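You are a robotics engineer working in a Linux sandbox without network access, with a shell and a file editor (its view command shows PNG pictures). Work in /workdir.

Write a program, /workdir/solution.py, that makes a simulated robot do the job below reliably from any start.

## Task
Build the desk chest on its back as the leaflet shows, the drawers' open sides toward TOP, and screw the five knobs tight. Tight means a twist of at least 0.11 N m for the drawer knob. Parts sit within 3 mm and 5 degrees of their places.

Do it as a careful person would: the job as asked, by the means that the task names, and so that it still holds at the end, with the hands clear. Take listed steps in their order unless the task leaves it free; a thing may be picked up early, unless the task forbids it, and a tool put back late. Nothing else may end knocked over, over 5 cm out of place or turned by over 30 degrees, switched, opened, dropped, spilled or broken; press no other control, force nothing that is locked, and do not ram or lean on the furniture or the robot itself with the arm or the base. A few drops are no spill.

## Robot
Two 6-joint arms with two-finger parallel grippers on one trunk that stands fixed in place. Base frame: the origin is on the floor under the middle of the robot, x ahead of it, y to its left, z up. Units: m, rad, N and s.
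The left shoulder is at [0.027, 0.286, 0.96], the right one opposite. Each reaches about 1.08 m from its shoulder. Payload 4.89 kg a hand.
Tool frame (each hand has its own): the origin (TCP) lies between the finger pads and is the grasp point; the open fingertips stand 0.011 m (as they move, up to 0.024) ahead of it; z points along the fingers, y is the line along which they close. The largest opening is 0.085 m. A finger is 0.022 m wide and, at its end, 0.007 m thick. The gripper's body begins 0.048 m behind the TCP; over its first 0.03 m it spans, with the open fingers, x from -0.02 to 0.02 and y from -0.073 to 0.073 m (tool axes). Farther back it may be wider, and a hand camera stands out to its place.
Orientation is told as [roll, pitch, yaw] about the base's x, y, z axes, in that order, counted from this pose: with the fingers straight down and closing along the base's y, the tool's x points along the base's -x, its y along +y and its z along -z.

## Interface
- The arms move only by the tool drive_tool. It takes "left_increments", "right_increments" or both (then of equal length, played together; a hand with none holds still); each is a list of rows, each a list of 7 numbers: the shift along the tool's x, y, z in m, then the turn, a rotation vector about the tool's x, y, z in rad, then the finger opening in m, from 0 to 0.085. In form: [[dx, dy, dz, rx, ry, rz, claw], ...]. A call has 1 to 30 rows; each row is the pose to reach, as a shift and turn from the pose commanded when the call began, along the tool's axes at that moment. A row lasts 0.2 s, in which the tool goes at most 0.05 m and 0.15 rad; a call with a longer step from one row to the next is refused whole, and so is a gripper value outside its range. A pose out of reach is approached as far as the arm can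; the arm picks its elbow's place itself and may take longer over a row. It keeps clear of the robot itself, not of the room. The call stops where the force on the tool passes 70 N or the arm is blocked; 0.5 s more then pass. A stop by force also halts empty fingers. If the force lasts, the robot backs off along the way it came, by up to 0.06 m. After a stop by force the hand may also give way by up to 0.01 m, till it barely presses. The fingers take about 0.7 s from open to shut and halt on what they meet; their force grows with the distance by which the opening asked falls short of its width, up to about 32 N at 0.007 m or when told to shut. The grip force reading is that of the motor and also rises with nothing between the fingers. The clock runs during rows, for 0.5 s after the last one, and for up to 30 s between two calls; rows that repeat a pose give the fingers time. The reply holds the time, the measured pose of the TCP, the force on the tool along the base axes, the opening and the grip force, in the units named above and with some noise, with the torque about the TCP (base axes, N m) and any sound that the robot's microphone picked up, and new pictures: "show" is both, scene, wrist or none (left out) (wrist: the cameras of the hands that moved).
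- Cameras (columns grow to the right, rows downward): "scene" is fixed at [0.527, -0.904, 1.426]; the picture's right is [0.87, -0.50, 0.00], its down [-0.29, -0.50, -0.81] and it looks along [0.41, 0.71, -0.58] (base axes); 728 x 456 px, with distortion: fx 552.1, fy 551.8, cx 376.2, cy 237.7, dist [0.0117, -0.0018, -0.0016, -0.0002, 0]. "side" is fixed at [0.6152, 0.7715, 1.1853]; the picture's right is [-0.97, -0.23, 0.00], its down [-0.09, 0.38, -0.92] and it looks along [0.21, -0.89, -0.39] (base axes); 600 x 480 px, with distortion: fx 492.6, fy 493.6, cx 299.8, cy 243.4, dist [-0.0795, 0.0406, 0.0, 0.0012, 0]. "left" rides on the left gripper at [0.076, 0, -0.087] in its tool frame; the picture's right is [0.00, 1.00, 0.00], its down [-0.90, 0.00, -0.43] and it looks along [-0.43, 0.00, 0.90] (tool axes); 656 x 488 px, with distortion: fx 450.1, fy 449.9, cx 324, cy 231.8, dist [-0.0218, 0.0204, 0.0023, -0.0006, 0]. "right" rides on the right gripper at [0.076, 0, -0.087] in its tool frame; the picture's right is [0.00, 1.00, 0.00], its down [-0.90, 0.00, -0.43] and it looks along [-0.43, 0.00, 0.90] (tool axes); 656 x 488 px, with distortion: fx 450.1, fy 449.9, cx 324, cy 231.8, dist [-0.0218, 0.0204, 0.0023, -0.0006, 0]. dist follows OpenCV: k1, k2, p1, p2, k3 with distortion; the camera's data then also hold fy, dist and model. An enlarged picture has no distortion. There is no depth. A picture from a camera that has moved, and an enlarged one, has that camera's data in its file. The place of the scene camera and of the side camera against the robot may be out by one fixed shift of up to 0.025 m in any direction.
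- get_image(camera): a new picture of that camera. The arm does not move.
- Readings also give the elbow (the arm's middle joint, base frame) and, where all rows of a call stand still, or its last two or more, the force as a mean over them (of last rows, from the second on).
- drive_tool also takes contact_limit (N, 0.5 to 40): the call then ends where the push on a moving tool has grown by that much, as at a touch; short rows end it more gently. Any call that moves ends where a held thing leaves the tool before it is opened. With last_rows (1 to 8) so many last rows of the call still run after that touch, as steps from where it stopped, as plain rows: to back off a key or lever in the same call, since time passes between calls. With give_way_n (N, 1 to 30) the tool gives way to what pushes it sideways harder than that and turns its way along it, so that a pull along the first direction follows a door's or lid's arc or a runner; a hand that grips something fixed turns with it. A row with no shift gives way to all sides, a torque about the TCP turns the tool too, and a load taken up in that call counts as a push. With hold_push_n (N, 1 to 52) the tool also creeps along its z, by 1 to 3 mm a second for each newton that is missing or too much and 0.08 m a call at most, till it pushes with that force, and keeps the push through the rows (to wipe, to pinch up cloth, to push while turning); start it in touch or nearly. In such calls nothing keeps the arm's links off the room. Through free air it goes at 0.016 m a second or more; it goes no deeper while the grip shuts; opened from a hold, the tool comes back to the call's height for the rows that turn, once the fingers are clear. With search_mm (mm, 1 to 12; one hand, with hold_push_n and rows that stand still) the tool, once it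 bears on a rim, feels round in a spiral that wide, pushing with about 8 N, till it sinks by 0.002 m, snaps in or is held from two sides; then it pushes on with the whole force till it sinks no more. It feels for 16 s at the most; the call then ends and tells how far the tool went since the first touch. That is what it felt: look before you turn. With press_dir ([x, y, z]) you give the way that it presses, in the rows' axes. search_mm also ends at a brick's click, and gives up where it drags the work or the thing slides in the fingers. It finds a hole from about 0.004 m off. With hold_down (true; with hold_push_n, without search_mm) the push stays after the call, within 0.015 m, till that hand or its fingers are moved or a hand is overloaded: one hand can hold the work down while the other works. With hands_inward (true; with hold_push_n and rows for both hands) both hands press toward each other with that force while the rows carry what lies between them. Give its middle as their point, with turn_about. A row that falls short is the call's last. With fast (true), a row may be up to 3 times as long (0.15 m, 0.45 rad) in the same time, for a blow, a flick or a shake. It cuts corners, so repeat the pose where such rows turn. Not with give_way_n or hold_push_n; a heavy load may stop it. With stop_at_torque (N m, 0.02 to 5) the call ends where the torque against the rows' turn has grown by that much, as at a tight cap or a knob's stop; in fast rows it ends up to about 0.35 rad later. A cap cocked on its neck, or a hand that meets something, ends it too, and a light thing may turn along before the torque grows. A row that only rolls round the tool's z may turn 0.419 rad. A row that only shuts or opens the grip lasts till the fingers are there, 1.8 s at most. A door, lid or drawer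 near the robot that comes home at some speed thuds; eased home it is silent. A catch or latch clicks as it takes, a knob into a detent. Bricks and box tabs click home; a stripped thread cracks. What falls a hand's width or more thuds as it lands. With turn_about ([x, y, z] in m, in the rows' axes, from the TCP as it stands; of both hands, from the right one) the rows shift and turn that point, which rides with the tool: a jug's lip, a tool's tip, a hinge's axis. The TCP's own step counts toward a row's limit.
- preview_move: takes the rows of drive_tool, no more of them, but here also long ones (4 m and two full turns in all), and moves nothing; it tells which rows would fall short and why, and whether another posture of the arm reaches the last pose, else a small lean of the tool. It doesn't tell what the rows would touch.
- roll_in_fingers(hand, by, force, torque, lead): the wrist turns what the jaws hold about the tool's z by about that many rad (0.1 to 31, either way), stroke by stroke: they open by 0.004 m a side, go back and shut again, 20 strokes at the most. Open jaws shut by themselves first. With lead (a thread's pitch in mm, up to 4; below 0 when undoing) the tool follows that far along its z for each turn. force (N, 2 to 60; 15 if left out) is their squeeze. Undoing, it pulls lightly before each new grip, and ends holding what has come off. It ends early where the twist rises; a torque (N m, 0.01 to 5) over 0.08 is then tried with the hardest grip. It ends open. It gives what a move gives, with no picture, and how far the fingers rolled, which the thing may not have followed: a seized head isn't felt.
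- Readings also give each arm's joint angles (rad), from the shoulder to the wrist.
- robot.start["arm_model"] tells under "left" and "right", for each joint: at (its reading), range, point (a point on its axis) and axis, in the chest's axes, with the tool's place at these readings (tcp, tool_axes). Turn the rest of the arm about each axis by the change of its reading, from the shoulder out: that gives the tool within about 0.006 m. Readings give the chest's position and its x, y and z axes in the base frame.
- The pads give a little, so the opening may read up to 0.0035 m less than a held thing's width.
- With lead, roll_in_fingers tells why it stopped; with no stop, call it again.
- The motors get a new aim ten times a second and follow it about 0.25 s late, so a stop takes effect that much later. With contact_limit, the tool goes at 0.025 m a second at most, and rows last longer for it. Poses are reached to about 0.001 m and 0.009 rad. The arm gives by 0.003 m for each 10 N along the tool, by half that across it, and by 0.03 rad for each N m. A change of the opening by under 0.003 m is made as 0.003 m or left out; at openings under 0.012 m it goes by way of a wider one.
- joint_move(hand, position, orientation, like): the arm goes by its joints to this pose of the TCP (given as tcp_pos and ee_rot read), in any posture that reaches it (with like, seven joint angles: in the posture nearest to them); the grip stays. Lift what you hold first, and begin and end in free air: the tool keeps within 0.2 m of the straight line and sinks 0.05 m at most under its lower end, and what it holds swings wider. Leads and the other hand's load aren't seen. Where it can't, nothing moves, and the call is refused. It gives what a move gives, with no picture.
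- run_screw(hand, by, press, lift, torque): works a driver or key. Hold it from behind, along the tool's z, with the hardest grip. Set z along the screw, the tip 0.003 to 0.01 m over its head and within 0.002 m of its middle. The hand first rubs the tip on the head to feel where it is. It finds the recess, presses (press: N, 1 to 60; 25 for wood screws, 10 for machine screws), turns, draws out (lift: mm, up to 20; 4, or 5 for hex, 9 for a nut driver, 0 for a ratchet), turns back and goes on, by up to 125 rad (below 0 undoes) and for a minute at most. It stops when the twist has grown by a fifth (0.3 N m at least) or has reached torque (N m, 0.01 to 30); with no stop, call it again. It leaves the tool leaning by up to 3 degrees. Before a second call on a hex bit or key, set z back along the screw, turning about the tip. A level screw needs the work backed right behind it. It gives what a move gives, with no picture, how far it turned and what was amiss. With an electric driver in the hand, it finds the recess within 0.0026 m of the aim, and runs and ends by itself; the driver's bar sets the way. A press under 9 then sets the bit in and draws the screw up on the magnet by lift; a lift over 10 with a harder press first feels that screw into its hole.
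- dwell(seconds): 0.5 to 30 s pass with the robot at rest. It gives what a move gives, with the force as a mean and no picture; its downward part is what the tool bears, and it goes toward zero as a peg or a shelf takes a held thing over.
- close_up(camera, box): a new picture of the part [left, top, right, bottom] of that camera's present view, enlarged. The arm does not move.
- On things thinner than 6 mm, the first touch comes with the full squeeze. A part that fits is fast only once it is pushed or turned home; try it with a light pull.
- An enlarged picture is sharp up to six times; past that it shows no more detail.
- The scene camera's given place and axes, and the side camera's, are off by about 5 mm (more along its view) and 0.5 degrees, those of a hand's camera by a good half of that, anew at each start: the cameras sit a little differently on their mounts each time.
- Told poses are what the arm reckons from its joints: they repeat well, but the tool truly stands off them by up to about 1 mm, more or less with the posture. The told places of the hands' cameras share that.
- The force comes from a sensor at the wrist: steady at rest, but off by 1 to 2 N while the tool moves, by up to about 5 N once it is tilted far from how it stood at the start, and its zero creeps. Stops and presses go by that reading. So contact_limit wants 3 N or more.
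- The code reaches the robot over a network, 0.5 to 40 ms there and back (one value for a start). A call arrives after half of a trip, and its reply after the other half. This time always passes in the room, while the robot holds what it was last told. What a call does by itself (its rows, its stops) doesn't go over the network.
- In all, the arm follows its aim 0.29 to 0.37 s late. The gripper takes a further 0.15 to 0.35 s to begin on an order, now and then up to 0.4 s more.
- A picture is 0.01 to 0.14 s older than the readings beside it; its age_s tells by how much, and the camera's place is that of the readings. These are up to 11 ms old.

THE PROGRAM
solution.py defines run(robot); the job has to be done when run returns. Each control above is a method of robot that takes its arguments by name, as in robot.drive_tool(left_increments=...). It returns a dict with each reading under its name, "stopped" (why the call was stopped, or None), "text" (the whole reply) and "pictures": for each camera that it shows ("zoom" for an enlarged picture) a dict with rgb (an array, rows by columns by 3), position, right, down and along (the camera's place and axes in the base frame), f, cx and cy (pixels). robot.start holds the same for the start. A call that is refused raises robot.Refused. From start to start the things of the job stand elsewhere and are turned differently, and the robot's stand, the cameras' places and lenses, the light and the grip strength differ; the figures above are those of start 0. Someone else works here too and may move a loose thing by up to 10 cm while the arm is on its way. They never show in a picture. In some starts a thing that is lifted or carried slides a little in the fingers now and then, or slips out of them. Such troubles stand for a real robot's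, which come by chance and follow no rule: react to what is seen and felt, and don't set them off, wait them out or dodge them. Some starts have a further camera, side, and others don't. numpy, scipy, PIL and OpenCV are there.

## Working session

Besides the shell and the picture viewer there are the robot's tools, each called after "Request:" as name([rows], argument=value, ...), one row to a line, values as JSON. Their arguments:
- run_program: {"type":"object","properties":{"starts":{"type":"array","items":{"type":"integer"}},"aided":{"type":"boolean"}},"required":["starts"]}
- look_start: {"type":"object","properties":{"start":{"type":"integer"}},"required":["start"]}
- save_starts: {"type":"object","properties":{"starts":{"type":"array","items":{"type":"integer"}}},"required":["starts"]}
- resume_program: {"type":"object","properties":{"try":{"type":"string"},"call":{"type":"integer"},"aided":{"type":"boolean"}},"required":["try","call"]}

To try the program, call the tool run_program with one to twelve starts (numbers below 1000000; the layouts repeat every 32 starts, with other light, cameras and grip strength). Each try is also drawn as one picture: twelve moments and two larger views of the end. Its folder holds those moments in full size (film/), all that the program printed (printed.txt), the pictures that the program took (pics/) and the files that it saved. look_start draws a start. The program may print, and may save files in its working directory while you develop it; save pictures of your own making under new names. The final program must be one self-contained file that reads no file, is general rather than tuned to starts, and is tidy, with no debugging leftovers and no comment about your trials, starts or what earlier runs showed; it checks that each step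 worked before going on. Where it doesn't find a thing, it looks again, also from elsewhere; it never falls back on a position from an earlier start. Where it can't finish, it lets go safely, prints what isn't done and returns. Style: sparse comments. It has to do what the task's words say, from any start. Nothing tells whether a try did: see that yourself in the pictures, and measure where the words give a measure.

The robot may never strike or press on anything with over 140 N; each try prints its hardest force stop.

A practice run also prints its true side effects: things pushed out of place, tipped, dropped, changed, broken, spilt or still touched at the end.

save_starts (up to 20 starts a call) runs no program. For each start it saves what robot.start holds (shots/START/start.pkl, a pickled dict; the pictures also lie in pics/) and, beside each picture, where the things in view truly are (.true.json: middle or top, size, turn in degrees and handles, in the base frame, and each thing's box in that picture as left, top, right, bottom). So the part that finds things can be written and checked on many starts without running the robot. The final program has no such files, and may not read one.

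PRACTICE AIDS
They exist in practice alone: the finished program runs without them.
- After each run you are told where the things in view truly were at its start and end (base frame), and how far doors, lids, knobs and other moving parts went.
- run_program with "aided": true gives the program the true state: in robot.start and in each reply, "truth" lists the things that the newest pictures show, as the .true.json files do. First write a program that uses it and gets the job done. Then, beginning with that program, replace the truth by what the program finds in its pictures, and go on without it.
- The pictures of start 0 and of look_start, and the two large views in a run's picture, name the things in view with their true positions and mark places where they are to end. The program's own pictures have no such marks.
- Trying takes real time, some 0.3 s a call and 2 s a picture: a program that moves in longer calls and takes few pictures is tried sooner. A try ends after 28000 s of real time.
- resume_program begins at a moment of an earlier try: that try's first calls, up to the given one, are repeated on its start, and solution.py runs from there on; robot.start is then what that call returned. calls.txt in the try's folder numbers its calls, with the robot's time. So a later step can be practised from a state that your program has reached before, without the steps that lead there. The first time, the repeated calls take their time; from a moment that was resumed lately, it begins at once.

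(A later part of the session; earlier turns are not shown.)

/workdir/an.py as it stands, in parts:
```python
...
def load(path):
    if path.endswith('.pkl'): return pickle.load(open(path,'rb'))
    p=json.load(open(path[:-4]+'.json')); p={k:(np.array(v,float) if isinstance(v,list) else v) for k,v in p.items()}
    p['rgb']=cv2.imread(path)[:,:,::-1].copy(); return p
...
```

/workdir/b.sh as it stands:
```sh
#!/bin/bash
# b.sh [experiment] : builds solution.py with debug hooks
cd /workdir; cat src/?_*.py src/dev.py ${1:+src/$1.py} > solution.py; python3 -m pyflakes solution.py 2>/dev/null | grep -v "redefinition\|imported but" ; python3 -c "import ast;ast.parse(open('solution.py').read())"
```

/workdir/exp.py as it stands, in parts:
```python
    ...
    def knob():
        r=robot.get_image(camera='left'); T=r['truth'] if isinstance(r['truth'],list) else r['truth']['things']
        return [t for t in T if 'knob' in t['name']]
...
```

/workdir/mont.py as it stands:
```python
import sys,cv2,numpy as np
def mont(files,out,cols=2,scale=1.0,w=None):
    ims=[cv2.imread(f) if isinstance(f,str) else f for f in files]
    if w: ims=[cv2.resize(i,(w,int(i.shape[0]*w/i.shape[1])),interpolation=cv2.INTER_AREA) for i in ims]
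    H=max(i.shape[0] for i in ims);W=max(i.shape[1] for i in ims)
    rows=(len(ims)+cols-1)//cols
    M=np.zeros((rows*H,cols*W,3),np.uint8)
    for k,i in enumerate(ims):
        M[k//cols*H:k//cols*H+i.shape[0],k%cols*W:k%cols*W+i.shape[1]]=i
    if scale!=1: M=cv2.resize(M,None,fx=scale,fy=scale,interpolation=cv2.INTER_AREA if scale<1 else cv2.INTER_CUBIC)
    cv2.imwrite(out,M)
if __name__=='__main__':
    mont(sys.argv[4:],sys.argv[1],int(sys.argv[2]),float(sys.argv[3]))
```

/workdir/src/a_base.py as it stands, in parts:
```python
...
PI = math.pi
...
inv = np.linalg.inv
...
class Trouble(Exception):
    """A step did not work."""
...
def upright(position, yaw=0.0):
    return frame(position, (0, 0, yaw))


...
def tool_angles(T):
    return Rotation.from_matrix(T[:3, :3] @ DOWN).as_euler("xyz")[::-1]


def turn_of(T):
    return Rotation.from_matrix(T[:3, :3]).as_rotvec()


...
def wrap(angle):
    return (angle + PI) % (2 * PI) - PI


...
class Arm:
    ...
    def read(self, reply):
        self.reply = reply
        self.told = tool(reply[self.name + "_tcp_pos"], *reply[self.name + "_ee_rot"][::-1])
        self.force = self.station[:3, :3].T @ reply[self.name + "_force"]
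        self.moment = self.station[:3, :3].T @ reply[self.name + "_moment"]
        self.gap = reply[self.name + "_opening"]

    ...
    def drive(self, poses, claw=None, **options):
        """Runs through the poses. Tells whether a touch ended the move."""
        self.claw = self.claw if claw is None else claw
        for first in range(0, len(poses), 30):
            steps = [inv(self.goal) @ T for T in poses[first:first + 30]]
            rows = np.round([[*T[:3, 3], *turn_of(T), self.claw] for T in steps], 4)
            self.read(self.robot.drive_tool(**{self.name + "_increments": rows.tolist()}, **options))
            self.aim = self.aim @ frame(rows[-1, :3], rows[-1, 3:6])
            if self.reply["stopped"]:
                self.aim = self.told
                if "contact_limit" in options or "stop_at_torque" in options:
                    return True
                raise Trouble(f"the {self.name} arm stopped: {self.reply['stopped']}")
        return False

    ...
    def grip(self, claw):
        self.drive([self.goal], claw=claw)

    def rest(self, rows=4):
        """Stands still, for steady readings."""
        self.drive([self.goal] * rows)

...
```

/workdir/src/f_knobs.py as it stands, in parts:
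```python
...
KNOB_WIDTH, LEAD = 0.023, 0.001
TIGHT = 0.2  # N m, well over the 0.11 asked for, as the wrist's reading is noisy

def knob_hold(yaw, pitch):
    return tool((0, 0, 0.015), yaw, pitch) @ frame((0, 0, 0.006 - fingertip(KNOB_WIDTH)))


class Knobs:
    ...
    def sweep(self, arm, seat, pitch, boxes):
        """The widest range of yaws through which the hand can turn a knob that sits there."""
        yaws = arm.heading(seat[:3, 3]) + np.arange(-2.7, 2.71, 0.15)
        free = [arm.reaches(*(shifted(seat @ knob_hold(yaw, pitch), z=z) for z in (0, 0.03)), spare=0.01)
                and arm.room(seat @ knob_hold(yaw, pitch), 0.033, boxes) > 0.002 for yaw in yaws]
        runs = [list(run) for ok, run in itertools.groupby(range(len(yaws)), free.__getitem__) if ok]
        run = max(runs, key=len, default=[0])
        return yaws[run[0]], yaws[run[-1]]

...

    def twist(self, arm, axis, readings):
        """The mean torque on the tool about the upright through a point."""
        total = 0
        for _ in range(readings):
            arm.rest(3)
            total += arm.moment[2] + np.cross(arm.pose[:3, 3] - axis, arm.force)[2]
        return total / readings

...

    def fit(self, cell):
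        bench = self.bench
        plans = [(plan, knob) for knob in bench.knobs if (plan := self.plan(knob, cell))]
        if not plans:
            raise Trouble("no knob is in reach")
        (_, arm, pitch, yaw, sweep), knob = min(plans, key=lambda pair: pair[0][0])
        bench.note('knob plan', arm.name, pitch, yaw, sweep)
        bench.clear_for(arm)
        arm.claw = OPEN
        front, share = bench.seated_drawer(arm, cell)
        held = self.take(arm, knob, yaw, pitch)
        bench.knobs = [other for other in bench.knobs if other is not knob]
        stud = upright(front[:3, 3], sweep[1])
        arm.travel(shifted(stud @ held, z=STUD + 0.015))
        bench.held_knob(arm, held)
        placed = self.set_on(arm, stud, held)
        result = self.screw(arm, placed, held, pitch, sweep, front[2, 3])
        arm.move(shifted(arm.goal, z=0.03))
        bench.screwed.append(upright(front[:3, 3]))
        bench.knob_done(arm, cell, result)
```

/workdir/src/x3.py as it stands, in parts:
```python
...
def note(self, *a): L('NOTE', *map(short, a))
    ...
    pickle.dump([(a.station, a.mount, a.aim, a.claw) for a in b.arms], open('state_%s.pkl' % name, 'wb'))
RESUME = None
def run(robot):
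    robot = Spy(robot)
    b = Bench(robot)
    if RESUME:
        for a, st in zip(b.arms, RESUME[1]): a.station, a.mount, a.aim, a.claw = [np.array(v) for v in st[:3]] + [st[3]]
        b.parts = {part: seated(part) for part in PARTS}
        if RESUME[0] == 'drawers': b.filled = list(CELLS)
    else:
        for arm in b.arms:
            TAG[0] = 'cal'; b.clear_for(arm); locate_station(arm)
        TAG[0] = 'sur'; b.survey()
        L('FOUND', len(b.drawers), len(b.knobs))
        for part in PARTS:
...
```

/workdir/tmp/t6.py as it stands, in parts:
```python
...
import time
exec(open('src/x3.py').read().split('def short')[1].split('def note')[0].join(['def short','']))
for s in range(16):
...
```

```bash
cd /workdir && sed -n '423,447p;545,586p' runs/020_start0/log.txt | cut -c1-250; sed -n '329,345p' runs/020_start0/log.txt | cut -c1-230
```

```text
NOTE front 0.938 [0. 0. 0.]
  446 r t764 12 [-0.2053 -0.1016  0.076 ] [ 0.33 -0.4  -0.  ] e [ 0.5 -0.5  0.3 -2.9  0.1 -1.2] F [-0.1  1.1  2.3] M [-0.14  0.08 -0.05] g 0.0443 m0.346  
NOTE knob take 0.896 T[-0.199 -0.099  0.   ][0. 0. 0.] T[-0.1995 -0.099   0.    ][0. 0. 0.]
  448 r t765 1 [-0.2052 -0.1015  0.066 ] [ 0.33 -0.4  -0.  ] e [ 0.1 -0.3  0.3 -2.9  0.1 -1.2] F [0.2 0.7 2.2] M [-0.09  0.11 -0.03] g 0.0443 m0.347  
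  449 r t767 7 [-0.205  -0.1013  0.0311] [ 0.33 -0.4  -0.  ] e [ 0.3 -0.2  0.4 -2.9  0.1 -1.2] F [-0.1  0.9  2.1] M [-0.11  0.06 -0.03] g 0.0443 m0.348  
  450 r t769 1 [-0.2051 -0.1013  0.0311] [ 0.33 -0.4  -0.  ] e [ 0.2 -0.2  0.4 -2.9  0.1 -1.2] F [-0.1  0.8  2.5] M [-0.09  0.1  -0.03] g 0.0227 m0.348  
  451 r t771 5 [-0.2051 -0.1013  0.0507] [ 0.33 -0.4  -0.  ] e [ 0.2 -0.2  0.  -2.9  0.1 -1.2] F [0.1 0.9 1. ] M [-0.1   0.06 -0.05] g 0.0227 m0.348  
  452 r t775 15 [0.0251 0.0552 0.1501] [ 1.46 -0.4   0.  ] e [-0.2  0.6 -0.   1.4  2.5  4.1] F [-0.9  0.3  1.7] M [-0.14 -0.15 -0.06] g 0.0227 m0.013  
HELD knob T[-0.0064  0.      0.0311][ 0.  -0.4  0. ] truth-belief [-140.7 -271.  -119.3] yaw 155.0 tilt 0
  454 r t776 1 [0.0256 0.0551 0.1394] [ 1.46 -0.4   0.  ] e [0.3 0.5 0.3 1.2 0.7 3.3] F [-0.3  0.4  1.4] M [-0.14 -0.08 -0.03] g 0.0227 m0.015  
  455 r t778 7 [0.0253 0.0551 0.1329] [ 1.46 -0.4   0.  ] e [-0.   0.5 -0.2  1.2  0.7  3.3] F [-0.3  0.4  1.2] M [-0.17 -0.13 -0.03] g 0.0227 m0.016  
  456 r t780 5 [0.0253 0.0551 0.1328] [ 1.47 -0.4  -0.  ] e [-0.   0.5  2.7  1.1 -0.2  4.9] F [-1.1  0.4  5. ] M [-0.12 -0.09 -0.02] g 0.0227 m0.016  
NOTE set 0.000 0.000 [-0.0488  0.5478 -2.2953]
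  457 r t783 16 [0.0205 0.065  0.1324] [-0.64 -0.4  -0.  ] e [-0.3 -0.4  0.9 -1.3 -0.3  2.8] F [1.4 0.7 3.7] M [0.04 0.14 0.  ] g 0.0227 m0.017  
  458 r t785 3 [0.0204 0.0649 0.1324] [-0.64 -0.4  -0.  ] e [-0.4 -0.5  1.  -1.4 -0.3  2.8] F [1.2 0.5 4.1] M [0.07 0.13 0.  ] g 0.0227 m0.017  
  459 r t786 1 [0.0206 0.0649 0.1316] [-0.64 -0.4  -0.  ] e [-0.2 -0.5  0.2 -1.4 -0.3  2.8] F [0.5 0.1 1.8] M [ 0.06  0.16 -0.03] g 0.0332 m0.017  
  460 r t787 3 [0.0206 0.0649 0.1317] [-0.64 -0.4  -0.  ] e [-0.2 -0.5  0.3 -1.4 -0.3  2.8] F [0.7 0.2 1.9] M [ 0.06  0.18 -0.03] g 0.0332 m0.017  
NOTE stroke 2.100 False 0.027
  461 r t791 15 [0.0253 0.0551 0.1327] [ 1.46 -0.4  -0.  ] e [ 0.   0.2  0.7 -2.2 -2.6 -3.2] F [-0.7  0.4  1.2] M [-0.07 -0.14 -0.06] g 0.0332 m0.017  
  462 r t792 1 [0.0254 0.055  0.1326] [ 1.46 -0.4  -0.  ] e [ 0.1  0.1  0.6 -2.2 -2.6 -3.2] F [-0.4  0.5  1.9] M [-0.1  -0.14 -0.06] g 0.0227 m0.017  
  463 r t796 15 [0.0209 0.0651 0.1322] [-0.64 -0.4  -0.  ] e [ 0.3 -0.4  1.5 -0.9  1.9  0.4] F [1.3 0.3 4.2] M [ 0.05  0.2  -0.03] g 0.0227 m0.016  
  464 r t797 3 [0.0208 0.0651 0.1322] [-0.64 -0.4  -0.  ] e [ 0.2 -0.4  1.5 -0.3  2.7 -1.6] F [1.3 0.3 4.1] M [ 0.06  0.18 -0.03] g 0.0227 m0.016  
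  465 r t799 1 [0.021  0.065  0.1312] [-0.64 -0.4  -0.  ] e [ 0.4 -0.5  0.5 -0.3  2.7 -1.6] F [0.8 0.1 2.1] M [ 0.08  0.21 -0.03] g 0.0335 m0.016  
  466 r t800 3 [0.021  0.065  0.1313] [-0.64 -0.4  -0.  ] e [ 0.4 -0.5  0.6 -0.3  2.7 -1.6] F [0.9 0.1 1.9] M [ 0.08  0.21 -0.03] g 0.0335 m0.016  
NOTE stroke 4.200 False -0.003
NOTE stroke 33.600 False 0.008
  551 r t987 16 [0.0253 0.055  0.1269] [ 1.46 -0.4   0.  ] e [ 0.   0.1 -0.1  2.3  1.5 -0.3] F [-0.9 -0.2  1.6] M [-0.02 -0.16 -0.08] g 0.0335 m0.017  
  552 r t988 1 [0.0253 0.0549 0.1269] [ 1.46 -0.4   0.  ] e [ 0.  -0.  -0.1  2.3  1.5 -0.3] F [-0.5 -0.   1.9] M [-0.05 -0.14 -0.1 ] g 0.0227 m0.018  
  553 r t995 27 [0.0205 0.0651 0.1267] [-0.64 -0.4   0.  ] e [-0.1 -0.4  1.   1.8 -3.8  1.7] F [1.5 0.3 4.9] M [0.18 0.13 0.01] g 0.0227 m0.019  
  554 r t996 3 [0.0205 0.065  0.1267] [-0.64 -0.4   0.  ] e [-0.1 -0.5  1.   1.8 -3.8  1.7] F [2.1 0.6 4.9] M [0.16 0.17 0.  ] g 0.0227 m0.019  
  555 r t997 1 [0.0207 0.065  0.1256] [-0.64 -0.4   0.  ] e [ 0.1 -0.5 -0.1  1.8 -3.8  1.7] F [ 0.3 -0.   1.5] M [ 0.09  0.11 -0.02] g 0.0332 m0.019  
  556 r t998 3 [0.0207 0.065  0.1257] [-0.64 -0.4   0.  ] e [ 0.1 -0.5  0.   1.8 -3.8  1.7] F [ 0.5 -0.   1.7] M [ 0.09  0.13 -0.02] g 0.0332 m0.019  
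NOTE stroke 35.700 False 0.011
  557 r t1002 15 [0.0253 0.0554 0.1268] [ 1.46 -0.4  -0.  ] e [ 0.1  0.5  0.1 -4.3 -3.3  1.4] F [-1.1  0.4  1.5] M [-0.08 -0.19 -0.09] g 0.0332 m0.018  
  558 r t1003 1 [0.0253 0.0553 0.1269] [ 1.46 -0.4  -0.  ] e [ 0.   0.3  0.2 -4.3 -3.3  1.4] F [-1.5  0.   1.3] M [-0.03 -0.21 -0.08] g 0.0227 m0.018  
  559 r t1011 27 [0.0201 0.0648 0.1264] [-0.61 -0.41 -0.  ] e [-0.5 -0.7  1.1 -5.4 -6.  26.7] F [ 0.6 -0.1  3.4] M [ 0.09  0.13 -0.1 ] g 0.0224 m0.021 stopped in row 27 (right hand): the torque grew by the amount asked; the commanded pose is now the 
  560 r t1012 3 [0.0202 0.0647 0.1264] [-0.61 -0.41 -0.  ] e [ 0.1 -0.1 -0.   0.4  2.2  4.6] F [0.2 0.2 1.9] M [ 0.01  0.17 -0.06] g 0.0224 m0.021  
  561 r t1013 3 [0.0203 0.0647 0.1264] [-0.61 -0.41 -0.  ] e [ 0.2 -0.1 -0.   0.4  2.2  4.6] F [ 0.3 -0.   1.8] M [ 0.04  0.17 -0.05] g 0.0224 m0.021  
  562 r t1014 3 [0.0203 0.0647 0.1264] [-0.61 -0.41  0.  ] e [ 0.2 -0.1 -0.   1.9  1.1  5.4] F [0.5 0.1 1.8] M [ 0.04  0.19 -0.04] g 0.0224 m0.021  
  563 r t1016 1 [0.0203 0.0647 0.1264] [-0.61 -0.41 -0.  ] e [ 0.2 -0.1 -0.   0.4  2.2  4.6] F [0.5 0.2 1.5] M [ 0.05  0.14 -0.02] g 0.0332 m0.021  
  564 r t1017 3 [0.0203 0.0647 0.1264] [-0.61 -0.41 -0.  ] e [ 0.2 -0.1 -0.   0.4  2.2  4.6] F [ 0.5 -0.   1.6] M [ 0.08  0.14 -0.02] g 0.0332 m0.021  
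  565 r t1018 3 [0.0203 0.0647 0.1264] [-0.61 -0.41 -0.  ] e [ 0.2 -0.1 -0.   0.4  2.2  4.6] F [0.6 0.4 1.6] M [ 0.03  0.16 -0.05] g 0.0332 m0.021  
  566 r t1020 3 [0.0203 0.0647 0.1264] [-0.61 -0.41 -0.  ] e [ 0.2 -0.1 -0.   0.4  2.2  4.6] F [0.5 0.2 1.3] M [ 0.04  0.14 -0.04] g 0.0332 m0.021  
NOTE stroke 37.800 True -0.012
  567 r t1023 15 [0.0256 0.0554 0.1263] [ 1.47 -0.4  -0.  ] e [ 0.4  0.5 -0.1  1.8 -3.1  6.8] F [-1.1  0.2  1.4] M [-0.06 -0.19 -0.09] g 0.0332 m0.018  
  568 r t1025 1 [0.0256 0.0553 0.1262] [ 1.47 -0.4  -0.  ] e [ 0.4  0.3 -0.1  1.8 -3.   6.8] F [-1.2  0.3  1.7] M [-0.08 -0.18 -0.09] g 0.0227 m0.018  
  569 r t1026 27 [0.0251 0.0548 0.1258] [ 1.35 -0.4  -0.  ] e [   4.4  -10.7    0.8   -0.2   -5.3 1990.1] F [-1.4 -0.4  1.8] M [-0.13 -0.21 -0.2 ] g 0.0224 m0.028 stopped in row 3 (right hand): the torque grew by the amount asked; the commanded pose 
  570 r t1027 3 [0.0251 0.0548 0.1258] [ 1.35 -0.4  -0.  ] e [ 0.   0.   0.  -1.   0.2  2. ] F [-2.3 -0.3  1.5] M [-0.17 -0.21 -0.26] g 0.0224 m0.028  
  571 r t1028 3 [0.0251 0.0549 0.1258] [ 1.35 -0.4   0.  ] e [ 0.   0.1  0.  -0.6  2.   2.8] F [-1.9 -0.4  1.7] M [-0.16 -0.18 -0.23] g 0.0224 m0.027  
  572 r t1030 3 [0.0252 0.0549 0.1258] [ 1.35 -0.4   0.  ] e [ 0.1  0.1  0.  -0.6  2.   2.8] F [-1.9 -0.2  1.8] M [-0.17 -0.18 -0.21] g 0.0224 m0.027  
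  573 r t1031 1 [0.0252 0.0549 0.1258] [ 1.36 -0.4   0.  ] e [ 0.1  0.1  0.   0.4  1.8 11.8] F [-0.7  0.2  2.1] M [-0.1  -0.13 -0.06] g 0.0332 m0.027  
  574 r t1032 3 [0.0252 0.0549 0.1259] [ 1.36 -0.4   0.  ] e [ 0.1  0.1  0.1  0.4  1.8 11.8] F [-0.9  0.3  2. ] M [-0.1  -0.15 -0.08] g 0.0332 m0.027  
  575 r t1034 3 [0.0252 0.0549 0.1258] [ 1.36 -0.4   0.  ] e [ 0.1  0.1  0.   0.4  1.8 11.8] F [-0.6  0.4  2.1] M [-0.12 -0.11 -0.06] g 0.0332 m0.027  
  576 r t1035 3 [0.0252 0.0549 0.1259] [ 1.36 -0.4   0.  ] e [ 0.1  0.1  0.1  0.4  1.8 11.8] F [-0.6  0.4  2. ] M [-0.11 -0.11 -0.06] g 0.0332 m0.027  
NOTE stroke 37.900 True -0.175
  577 r t1036 1 [0.0254 0.0552 0.1255] [ 1.47 -0.4  -0.  ] e [ 0.2  0.3 -0.9  1.9 -2.1 11.2] F [-0.6  0.1  1.8] M [-0.08 -0.12 -0.05] g 0.0332 m0.017  
  578 r t1038 1 [0.0254 0.0551 0.1258] [ 1.47 -0.4  -0.  ] e [ 0.2  0.1 -0.5  2.9 -2.2 10.2] F [-0.6  0.2  2. ] M [-0.1  -0.17 -0.09] g 0.0227 m0.017  
  579 r t1039 27 [0.0249 0.0557 0.1259] [ 1.34 -0.4  -0.  ] e [   4.2   -9.8    0.9   -1.8   -0.8 1975.2] F [-0.3  1.5  2.6] M [-0.12 -0.12 -0.26] g 0.0224 m0.029 stopped in row 4 (right hand): the torque grew by the amount asked; the commanded pose 
  580 r t1040 3 [0.0249 0.0556 0.1258] [ 1.34 -0.4  -0.  ] e [-0.  -0.1 -0.1 -0.  -0.   7. ] F [-1.6  0.5  2.2] M [-0.12 -0.12 -0.26] g 0.0224 m0.028  
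  581 r t1041 3 [0.025  0.0556 0.1258] [ 1.34 -0.4  -0.  ] e [ 0.1 -0.1 -0.1 -0.  -0.   7. ] F [-1.5  0.3  2.1] M [-0.13 -0.12 -0.24] g 0.0224 m0.028  
  582 r t1043 3 [0.025  0.0556 0.1258] [ 1.35 -0.4  -0.  ] e [ 0.1 -0.1 -0.1 -0.  -0.   9. ] F [-1.7  0.1  2.3] M [-0.09 -0.15 -0.25] g 0.0224 m0.028  
  583 r t1044 1 [0.025  0.0556 0.1259] [ 1.35 -0.4  -0.  ] e [ 0.1 -0.1 -0.  -0.  -0.  17. ] F [-0.9  0.2  2.2] M [-0.09 -0.13 -0.06] g 0.0332 m0.027  
  584 r t1045 3 [0.025  0.0556 0.1259] [ 1.35 -0.4  -0.  ] e [ 0.1 -0.1 -0.  -0.  -0.  17. ] F [-0.7  0.2  2. ] M [-0.08 -0.11 -0.06] g 0.0332 m0.027  
  585 r t1046 3 [0.025  0.0556 0.1258] [ 1.35 -0.4  -0.  ] e [ 0.1 -0.1 -0.1 -0.  -0.  17. ] F [-0.8  0.2  2.2] M [-0.09 -0.12 -0.06] g 0.0332 m0.027  
  586 r t1048 3 [0.025  0.0556 0.1259] [ 1.35 -0.4  -0.  ] e [ 0.1 -0.1 -0.  -0.  -0.  17. ] F [-1.  -0.   2.2] M [-0.08 -0.14 -0.07] g 0.0332 m0.027  
NOTE stroke 38.000 True -0.191
  587 r t1049 1 [0.0248 0.0549 0.1265] [ 1.47 -0.4  -0.  ] e [-0.5 -0.   0.2 -0.2 -2.9 12.8] F [-1.1  1.1  1.9] M [-0.21 -0.18 -0.08] g 0.0332 m0.018  
NOTE detour (right (2.360 T[ 0.0011 -0.0063  0.027 ][-1.4  0.6  0. ] 0.006 0.024) (0.110 T[ 0.02  -0.3    0.085][-0.   -0.   -2.36]))
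  347 r t585 40 [ 0.1654 -0.2885  0.1516] [-2.94  0.6  -0.  ] e [-0.1 -0.1 -0.4  0.5 -0.6  4.5] F [-0.4  0.8  2.2] M [-0.07  0.12 -0.04] g 0.0243 m0.035  
NOTE take 1.000 T[ 0.1732 -0.2864  0.085 ][ 0.    0.   -1.56] T[ 0.1717 -0.2872  0.085 ][ 0.    0.   -1.55]
  349 r t586 1 [ 0.167  -0.2874  0.124 ] [-2.95  0.6  -0.  ] e [ 0.1  0.1 -0.   0.7 -1.6 -0. ] F [-0.5  0.8  2.3] M [-0.09  0.11 -0.05] g 0.0243 m0.036  
  350 r t587 4 [ 0.167  -0.2873  0.1239] [-2.95  0.6  -0.  ] e [ 0.1  0.2 -0.1  0.7 -1.5 -0. ] F [-0.1  0.8  2.2] M [-0.09  0.14 -0.04] g 0.0243 m0.036  
  351 r t590 9 [ 0.1671 -0.2872  0.1108] [-2.95  0.6  -0.  ] e [ 0.2  0.4  4.8  0.7 -1.6 -0. ] F [0.4 1.2 3.3] M [-0.12  0.2  -0.07] g 0.0243 m0.037 stopped in row 9 (right hand): the force on the tool changed by as much as was as
  352 r t591 1 [ 0.1666 -0.2883  0.1147] [-2.95  0.6  -0.  ] e [-0.3 -0.7 -0.7  0.7 -1.6 -0. ] F [0.  1.4 1.8] M [-0.12  0.14 -0.08] g 0.0243 m0.037  
  353 r t592 1 [ 0.1667 -0.2883  0.1149] [-2.95  0.6  -0.  ] e [-0.2 -0.7 -0.5  0.7 -1.6 -0. ] F [0.  1.3 1.8] M [-0.11  0.14 -0.08] g 0.0243 m0.037  
  354 r t592 1 [ 0.1668 -0.2882  0.1118] [-2.95  0.6  -0.  ] e [-0.1 -0.6 -0.6  0.7 -1.6 -0. ] F [0.1 0.7 2. ] M [-0.06  0.16 -0.01] g 0.0243 m0.037  
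  355 r t594 1 [ 0.1668 -0.2883  0.1117] [-2.95  0.6  -0.  ] e [-0.1 -0.8 -0.7  0.7 -1.6  0. ] F [0.  0.7 1.9] M [-0.09  0.15 -0.04] g 0.0057 m0.037  
  356 r t596 4 [ 0.1667 -0.2882  0.1322] [-2.95  0.6  -0.  ] e [-0.2 -0.7 -0.2  0.3  0.4  0. ] F [0.2 0.9 0.8] M [-0.09  0.16 -0.05] g 0.0057 m0.036  
  358 r t608 57 [ 0.0149 -0.2965  0.1419] [2.53 0.6  0.01] e [ 0.3 -0.3  0.5 -4.8  4.2 -4.8] F [0.7 1.  0.9] M [ 0.01  0.23 -0.08] g 0.0057 m0.160  
HELD drawer T[ 0.0012 -0.0065  0.0264][-1.4  0.6  0. ] truth-belief [-0.9  1.4 -1. ] yaw -135.0 tilt 0 belief yaw -135.3
  360 r t611 10 [ 0.015  -0.2964  0.1117] [2.53 0.6  0.01] e [ 0.4 -0.2  6.3 -4.2  3.7 -5.3] F [1.1 0.7 2.5] M [ 0.07  0.25 -0.07] g 0.0057 m0.163 stopped in row 10 (right hand): the force on the tool changed by as much as was ask
  361 r t612 1 [ 0.0141 -0.2961  0.1118] [ 2.53  0.6  -0.  ] e [-0.5  0.1  0.1  3.3 -1.5  4. ] F [1.2 1.  1.8] M [-0.01  0.25 -0.07] g 0.0057 m0.165  
  362 r t613 1 [ 0.0141 -0.2961  0.1118] [ 2.53  0.6  -0.  ] e [-0.4  0.1  0.1  3.3 -1.6  4. ] F [0.9 0.9 2. ] M [ 0.02  0.26 -0.07] g 0.024 m0.165  
  363 r t614 2 [ 0.0137 -0.2963  0.1517] [ 2.53  0.6  -0.  ] e [-0.8 -0.1 -0.   3.3 -1.6  4. ] F [0.8 0.7 1.2] M [ 0.    0.2  -0.08] g 0.024 m0.162  
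```

```bash
cd /workdir && python3 - <<'E'
p='src/f_knobs.py'; s=open(p).read()
a=s.index("    def twist("); b=s.index("    def fit(self, cell)")
s=s[:a]+'''    def twist(self, arm):
        """The torque about the upright, as a mean of several readings."""
        readings = []
        for _ in range(3):
            arm.rest(3)
            readings.append(arm.moment[2])
        return np.mean(readings)

    def screw(self, arm, knob, held, pitch, sweep, floor):
        """Turns the knob down stroke by stroke until it is tight. Gives the turn and the last torque."""
        low, high = sweep
        yaw, hold, turn, stops = high + wrap(tool_angles(arm.pose)[0] - high), held, 0.0, 0

        def arc(start, end, swing, screwing):
            poses = []
            for at in np.linspace(start, end, 2 + int(abs(end - start) / swing))[1:]:
                height = max(floor, knob[2, 3] - (turn + screwing * (start - at)) * LEAD / 2 / PI) - 0.001 * screwing
                poses.append(upright((*knob[:2, 3], height), at) @ hold)
            return poses

        while turn < 55 and stops < 8:
            stopped = arm.drive(arc(yaw, low, 0.14 if turn + yaw - low < 33 else 0.1, True), stop_at_torque=0.24)
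            reached = (yaw + low) / 2 + wrap(tool_angles(arm.pose)[0] - (yaw + low) / 2)
            turn += yaw - reached
            if stopped:
                stops += 1
                gripped = self.twist(arm)
                arm.grip(LOOSE)
                torque = abs(gripped - self.twist(arm))
                self.bench.note('stroke', round(turn, 1), stopped, round(torque, 3))
                if torque > TIGHT:
                    return turn, torque
            yaw, hold = high, knob_hold(0, pitch)
            back = [arm.goal] + arc(reached, high, 0.3, False)
            arm.drive(back + back[-1:] * 3, claw=[LOOSE] * (len(back) + 2) + [0], fast=True)
            if abs(arm.gap - KNOB_WIDTH) > 0.003:
                raise Trouble("a knob has come off its stud")
        raise Trouble("a knob does not get tight")

'''+s[b:]
s=s.replace("TIGHT = 0.2 ","LOOSE = 0.033  # opening with which the fingers swing round the knob\nTIGHT = 0.165 ").replace("0.033, boxes","LOOSE, boxes")
open(p,'w').write(s)
p='src/a_base.py'; s=open(p).read()
s=s.replace('''        self.claw = self.claw if claw is None else claw
        for first in range(0, len(poses), 30):
            steps = [inv(self.goal) @ T for T in poses[first:first + 30]]
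            rows = np.round([[*T[:3, 3], *turn_of(T), self.claw] for T in steps], 4)
''','''        claws = np.broadcast_to(self.claw if claw is None else claw, len(poses))
        self.claw = claws[-1]
        for first in range(0, len(poses), 30):
            steps = [inv(self.goal) @ T for T in poses[first:first + 30]]
            rows = np.round([[*T[:3, 3], *turn_of(T), claw] for T, claw in zip(steps, claws[first:])], 4)
''')
open(p,'w').write(s)
p='src/x3.py'; s=open(p).read()
s=s.replace("    if RESUME:\n","    if robot.start['time'] > 1:\n").replace("RESUME = None\n","")
open(p,'w').write(s)
E
cat > rs.sh <<'E'
#!/bin/bash
# rs.sh run state : appends the saved state to solution.py for resume_program
cd /workdir; python3 - "$1" "$2" <<'P'
import sys,pickle,numpy as np
st=pickle.load(open(f'runs/{sys.argv[1]}/state_{sys.argv[2]}.pkl','rb'))
open('solution.py','a').write('\nRESUME = %r\n'%((sys.argv[2],[[np.array(v).tolist() for v in a] for a in st]),))
P
E
chmod +x rs.sh; ./b.sh x3; ./rs.sh 020_start0 drawers; sed -n '429,433p' runs/020_start0/calls.txt | cut -c1-150; nproc
```

```text
429 739.4 s get_image
430 742.5 s drive_tool
431 742.5 s get_image
432 744.8 s drive_tool
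433 744.8 s get_image
2
```

Request:
resume_program(try="020_start0", call=431, aided=true)

```text
start 0: the program crashed; ended at 1518 s after 352 calls; force stops 0; side effects: wc knob1 is still touched; picture: runs/021_start0/film.png
truly, at the start (base frame, m): chest side middle [0.79, 0.32, 0.789], turned 90.0 degrees; chest side middle [0.789, 0.265, 0.789], turned -90.0 degrees; chest top middle [0.96, 0.22, 0.787], turned -90.0 degrees; chest shelf middle [1.01, 0.22, 0.787], turned -90.0 degrees; chest floor middle [0.91, 0.22, 0.787], turned -90.0 degrees; drawer divider middle [0.835, 0.21, 0.786], turned -90.0 degrees; drawer divider middle [0.835, 0.158, 0.786], turned -90.0 degrees; drawer divider middle [0.835, 0.106, 0.786], turned -90.0 degrees; chest foot middle [0.74, 0.195, 0.787], turned -90.0 degrees; chest foot middle [0.74, 0.125, 0.787], turned -90.0 degrees; small drawer middle [1.075, -0.25, 0.787], turned -55.0 degrees; small drawer middle [0.794, -0.46, 0.787], turned 157.0 degrees; small drawer middle [0.903, -0.335, 0.787], turned -67.0 degrees; wide drawer middle [1.073, -0.386, 0.787], turned -89.0 degrees; wide drawer middle [0.961, -0.44, 0.787], turned -156.0 degrees; drawer knob middle [0.785, -0.311, 0.751], turned 155.0 degrees
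truly, at the end (base frame, m): chest side middle [0.9, 0.022, 0.79], turned 90.0 degrees; chest side middle [0.9, -0.225, 0.79], turned -90.0 degrees; chest top middle [0.833, -0.102, 0.795], turned -90.0 degrees; chest shelf middle [0.896, -0.102, 0.795], turned -90.0 degrees; chest floor middle [0.959, -0.101, 0.792], turned -90.0 degrees; drawer divider middle [0.927, -0.102, 0.793], turned -89.0 degrees; drawer divider middle [0.864, -0.061, 0.793], turned -90.0 degrees; drawer divider middle [0.864, -0.143, 0.793], turned -90.0 degrees; chest foot middle [0.987, 0.023, 0.793], turned -90.0 degrees; chest foot middle [0.987, -0.225, 0.793], turned -90.0 degrees; small drawer middle [0.864, -0.183, 0.798], turned -90.0 degrees; small drawer middle [0.864, -0.02, 0.797], turned -90.0 degrees; small drawer middle [0.864, -0.103, 0.798], turned -90.0 degrees; wide drawer middle [0.927, -0.04, 0.797], turned -90.0 degrees; wide drawer middle [0.927, -0.162, 0.797], turned -90.0 degrees; drawer knob middle [0.864, -0.02, 0.847], turned -100.0 degrees
Traceback (most recent call last):
  File "solution.py", line 1278, in run
    Knobs(b).fit(cell)
    ~~~~~~~~~~~~^^^^^^
  File "solution.py", line 1110, in fit
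    placed = self.set_on(arm, stud, held)
  File "solution.py", line 1054, in set_on
    raise Trouble("a knob does not find its stud")
<run_path>.Trouble: a knob does not find its stud
```

```bash
cd /workdir; d=$(ls -d runs/* | tail -1); echo $d; grep "^NOTE\|^DONE\|^STATE\|^FOUND" $d/log.txt | cut -c1-150
```

```text
runs/021_start0
FOUND 0 5
NOTE knob plan right -0.400 0.326 (-0.639 1.461)
NOTE front 1.000 [ 0.25 -0.5   0.5 ]
NOTE knob take 0.938 T[-0.199  -0.0991  0.    ][0. 0. 0.] T[-0.1993 -0.0994  0.    ][0. 0. 0.]
NOTE set 0.000 0.000 [ 0.4899 -0.0729  0.1166]
NOTE set 0.002 0.000 [ 0.1928 -0.4076  0.1092]
NOTE set -0.002 0.000 [ 0.5285 -0.2816 -2.9124]
NOTE stroke 38.000 True 0.160
NOTE stroke 38.100 True 0.073
NOTE stroke 38.300 True 0.133
NOTE stroke 38.500 True 0.083
NOTE stroke 38.700 True 0.116
NOTE stroke 38.800 True 0.147
NOTE stroke 39.000 True 0.187
DONE knob right (np.float64(38.95549398403587), np.float64(0.1866124749368078))
NOTE knob plan right -0.200 0.473 (-1.063 1.637)
NOTE front 0.500 [-0.25 -0.25 -1.  ]
NOTE knob take 0.857 T[-0.2055  0.0093  0.    ][0. 0. 0.] T[-0.2065  0.0085  0.    ][0. 0. 0.]
NOTE set 0.000 0.000 [-0.0834 -0.0527 -1.4761]
NOTE set 0.002 0.000 [-0.3836 -0.1554 -1.5759]
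NOTE stroke 37.700 True 0.013
NOTE stroke 37.900 True 0.140
NOTE stroke 37.900 True 0.167
DONE knob right (np.float64(37.93741410183191), np.float64(0.16656876162314577))
NOTE knob plan right -0.100 0.144 (-1.041 1.959)
NOTE front 0.800 [ 1. -2.  0.]
NOTE knob take 0.837 T[-0.1149 -0.2104  0.    ][0. 0. 0.] T[-0.1155 -0.211   0.    ][0. 0. 0.]
NOTE set 0.000 0.000 [1.0631 0.0174 1.032 ]
NOTE set 0.002 0.000 [-0.225   0.4665  1.0333]
NOTE set -0.002 0.000 [ 1.0737 -0.0295  1.1317]
NOTE set 0.000 0.002 [-0.0323  0.0398 -2.2699]
NOTE stroke 37.700 True 0.000
NOTE stroke 37.800 True 0.170
DONE knob right (np.float64(37.80427843177644), np.float64(0.1700115595347319))
NOTE knob plan right -0.100 -0.157 (-2.325 3.075)
NOTE front 0.500 [ 1.5 -1.  -2. ]
NOTE knob take 0.816 T[-0.006  -0.4485  0.    ][0. 0. 0.] T[-0.0055 -0.4485  0.    ][0. 0. 0.]
NOTE set 0.000 0.000 [0.6899 0.3872 2.8258]
NOTE set 0.002 0.000 [0.5892 0.0835 2.9256]
NOTE set -0.002 0.000 [0.7783 0.1084 0.025 ]
NOTE set 0.000 0.002 [ 0.2813 -0.1941  0.0278]
NOTE set 0.000 -0.002 [0.244  1.0648 0.0239]
NOTE set 0.002 0.002 [0.195  0.1167 2.5288]
NOTE set -0.002 -0.002 [0.5915 0.0854 2.7219]
NOTE set 0.002 -0.002 [0.4966 0.0837 2.8231]
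NOTE set -0.002 0.002 [0.7623 0.0986 0.028 ]
NOTE set 0.003 0.000 [0.3635 0.1765 2.8266]
NOTE set -0.003 0.000 [ 0.6095 -0.2202  2.624 ]
NOTE set 0.000 0.003 [ 0.5424 -0.6735 -0.27  ]
NOTE set 0.000 -0.003 [-0.4092  0.8888  0.5206]
```

```bash
cd /workdir && ls runs/021_start0 | grep png | tr '\n' ' '; python3 mont.py tmp/a.png 3 0.65 $(ls runs/021_start0/*_kn_r.png | sed -n '1p;2p;4p;5p;10p;11p')
```

```text
001_sur_r.png 002_sur_r.png 003_sur_r.png 004_sur_r.png 005_sur_r.png 006_kn_r.png 007_kn_r.png 008_kn_r.png 009_heldk_r.png 010_kn_r.png 011_kn_r.png 012_kn_r.png 013_heldk_r.png 014_kn_r.png 015_kn_r.png 016_kn_r.png 017_heldk_r.png 018_kn_r.png 019_kn_r.png 020_kn_r.png 021_heldk_r.png film.png 
```

```bash
cd /workdir && python3 - <<'E'
import glob,pickle
for f in sorted(glob.glob('runs/021_start0/*.pkl')):
    if 'state' in f: continue
    d=pickle.load(open(f,'rb')); T=d['truth'] or []
    print(f[-16:],' '.join('%s(%.1f,%.1f,%.1f|%.1f)'%(t['name'].split()[-1][:3],*(1000*(c-o) for c,o in zip(t['centre'],(0.899,-0.1,0.792))),t['yaw']) for t in T if t['name'] in('chest top','chest shelf','chest floor','chest side')))
E
grep -n "stroke\|DONE" runs/021_start0/log.txt | head -20
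```

```text
t0/001_sur_r.pkl sid(-1.0,123.0,-2.0|90.0) sid(0.0,-124.0,-2.0|-90.0) top(-68.0,-1.0,0.0|-90.0) she(-5.0,-1.0,0.0|-90.0) flo(59.0,-1.0,0.0|-90.0)
t0/002_sur_r.pkl sid(-1.0,123.0,-2.0|90.0) sid(0.0,-124.0,-2.0|-90.0) top(-68.0,-1.0,0.0|-90.0) she(-5.0,-1.0,0.0|-90.0) flo(59.0,-1.0,0.0|-90.0)
t0/003_sur_r.pkl sid(-1.0,123.0,-2.0|90.0) sid(0.0,-124.0,-2.0|-90.0) top(-68.0,-1.0,0.0|-90.0) she(-5.0,-1.0,0.0|-90.0) flo(59.0,-1.0,0.0|-90.0)
t0/004_sur_r.pkl sid(-1.0,123.0,-2.0|90.0) sid(0.0,-124.0,-2.0|-90.0) top(-68.0,-1.0,0.0|-90.0) she(-5.0,-1.0,0.0|-90.0) flo(59.0,-1.0,0.0|-90.0)
t0/005_sur_r.pkl sid(-1.0,123.0,-2.0|90.0) sid(0.0,-124.0,-2.0|-90.0) top(-68.0,-1.0,0.0|-90.0) she(-5.0,-1.0,0.0|-90.0) flo(59.0,-1.0,0.0|-90.0)
rt0/006_kn_r.pkl sid(-1.0,123.0,-2.0|90.0) sid(0.0,-124.0,-2.0|-90.0) top(-68.0,-1.0,0.0|-90.0) she(-5.0,-1.0,0.0|-90.0) flo(59.0,-1.0,0.0|-90.0)
rt0/007_kn_r.pkl sid(-1.0,123.0,-2.0|90.0) sid(0.0,-124.0,-2.0|-90.0) top(-68.0,-1.0,0.0|-90.0) she(-5.0,-1.0,0.0|-90.0) flo(59.0,-1.0,0.0|-90.0)
rt0/008_kn_r.pkl sid(-1.0,123.0,-2.0|90.0) sid(0.0,-124.0,-2.0|-90.0) top(-68.0,-1.0,0.0|-90.0) she(-5.0,-1.0,0.0|-90.0) flo(59.0,-1.0,0.0|-90.0)
/009_heldk_r.pkl sid(-1.0,123.0,-2.0|90.0) sid(0.0,-124.0,-2.0|-90.0) top(-68.0,-1.0,0.0|-90.0) she(-5.0,-1.0,0.0|-90.0) flo(59.0,-1.0,0.0|-90.0)
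rt0/010_kn_r.pkl sid(-1.0,123.0,-2.0|90.0) sid(0.0,-124.0,-2.0|-90.0) top(-68.0,-1.0,0.0|-90.0) she(-5.0,-1.0,0.0|-90.0) flo(59.0,-1.0,0.0|-90.0)
rt0/011_kn_r.pkl sid(-1.0,123.0,-2.0|90.0) sid(0.0,-124.0,-2.0|-90.0) top(-68.0,-1.0,0.0|-90.0) she(-5.0,-1.0,0.0|-90.0) flo(59.0,-1.0,0.0|-90.0)
rt0/012_kn_r.pkl sid(-1.0,123.0,-2.0|90.0) sid(0.0,-124.0,-2.0|-90.0) top(-68.0,-1.0,0.0|-90.0) she(-5.0,-1.0,0.0|-90.0) flo(59.0,-1.0,0.0|-90.0)
/013_heldk_r.pkl sid(-1.0,123.0,-2.0|90.0) sid(0.0,-124.0,-2.0|-90.0) top(-68.0,-1.0,0.0|-90.0) she(-5.0,-1.0,0.0|-90.0) flo(59.0,-1.0,0.0|-90.0)
rt0/014_kn_r.pkl sid(0.0,123.0,-2.0|90.0) sid(1.0,-124.0,-2.0|-90.0) top(-67.0,-1.0,0.0|-90.0) she(-4.0,-1.0,0.0|-90.0) flo(60.0,-1.0,0.0|-90.0)
rt0/015_kn_r.pkl sid(0.0,123.0,-2.0|90.0) sid(1.0,-124.0,-2.0|-90.0) top(-67.0,-1.0,0.0|-90.0) she(-4.0,-1.0,0.0|-90.0) flo(60.0,-1.0,0.0|-90.0)
rt0/016_kn_r.pkl sid(0.0,123.0,-2.0|90.0) sid(1.0,-124.0,-2.0|-90.0) top(-67.0,-1.0,0.0|-90.0) she(-4.0,-1.0,0.0|-90.0) flo(60.0,-1.0,0.0|-90.0)
/017_heldk_r.pkl sid(0.0,123.0,-2.0|90.0) sid(1.0,-124.0,-2.0|-90.0) top(-67.0,-1.0,0.0|-90.0) she(-4.0,-1.0,0.0|-90.0) flo(60.0,-1.0,0.0|-90.0)
rt0/018_kn_r.pkl sid(1.0,123.0,-2.0|90.0) sid(1.0,-124.0,-2.0|-90.0) top(-67.0,-1.0,0.0|-90.0) she(-3.0,-1.0,0.0|-90.0) flo(60.0,-1.0,0.0|-90.0)
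rt0/019_kn_r.pkl sid(1.0,123.0,-2.0|90.0) sid(1.0,-124.0,-2.0|-90.0) top(-67.0,-1.0,0.0|-90.0) she(-3.0,-1.0,0.0|-90.0) flo(60.0,-1.0,0.0|-90.0)
rt0/020_kn_r.pkl sid(1.0,123.0,-2.0|90.0) sid(1.0,-124.0,-2.0|-90.0) top(-67.0,-1.0,0.0|-90.0) she(-3.0,-1.0,0.0|-90.0) flo(60.0,-1.0,0.0|-90.0)
/021_heldk_r.pkl sid(1.0,123.0,-2.0|90.0) sid(1.0,-124.0,-2.0|-90.0) top(-67.0,-1.0,0.0|-90.0) she(-3.0,-1.0,0.0|-90.0) flo(60.0,-1.0,0.0|-90.0)
79:NOTE stroke 38.000 True 0.160
89:NOTE stroke 38.100 True 0.073
99:NOTE stroke 38.300 True 0.133
109:NOTE stroke 38.500 True 0.083
119:NOTE stroke 38.700 True 0.116
129:NOTE stroke 38.800 True 0.147
139:NOTE stroke 39.000 True 0.187
141:DONE knob right (np.float64(38.95549398403587), np.float64(0.1866124749368078))
198:NOTE stroke 37.700 True 0.013
208:NOTE stroke 37.900 True 0.140
218:NOTE stroke 37.900 True 0.167
220:DONE knob right (np.float64(37.93741410183191), np.float64(0.16656876162314577))
290:NOTE stroke 37.700 True 0.000
300:NOTE stroke 37.800 True 0.170
302:DONE knob right (np.float64(37.80427843177644), np.float64(0.1700115595347319))
```

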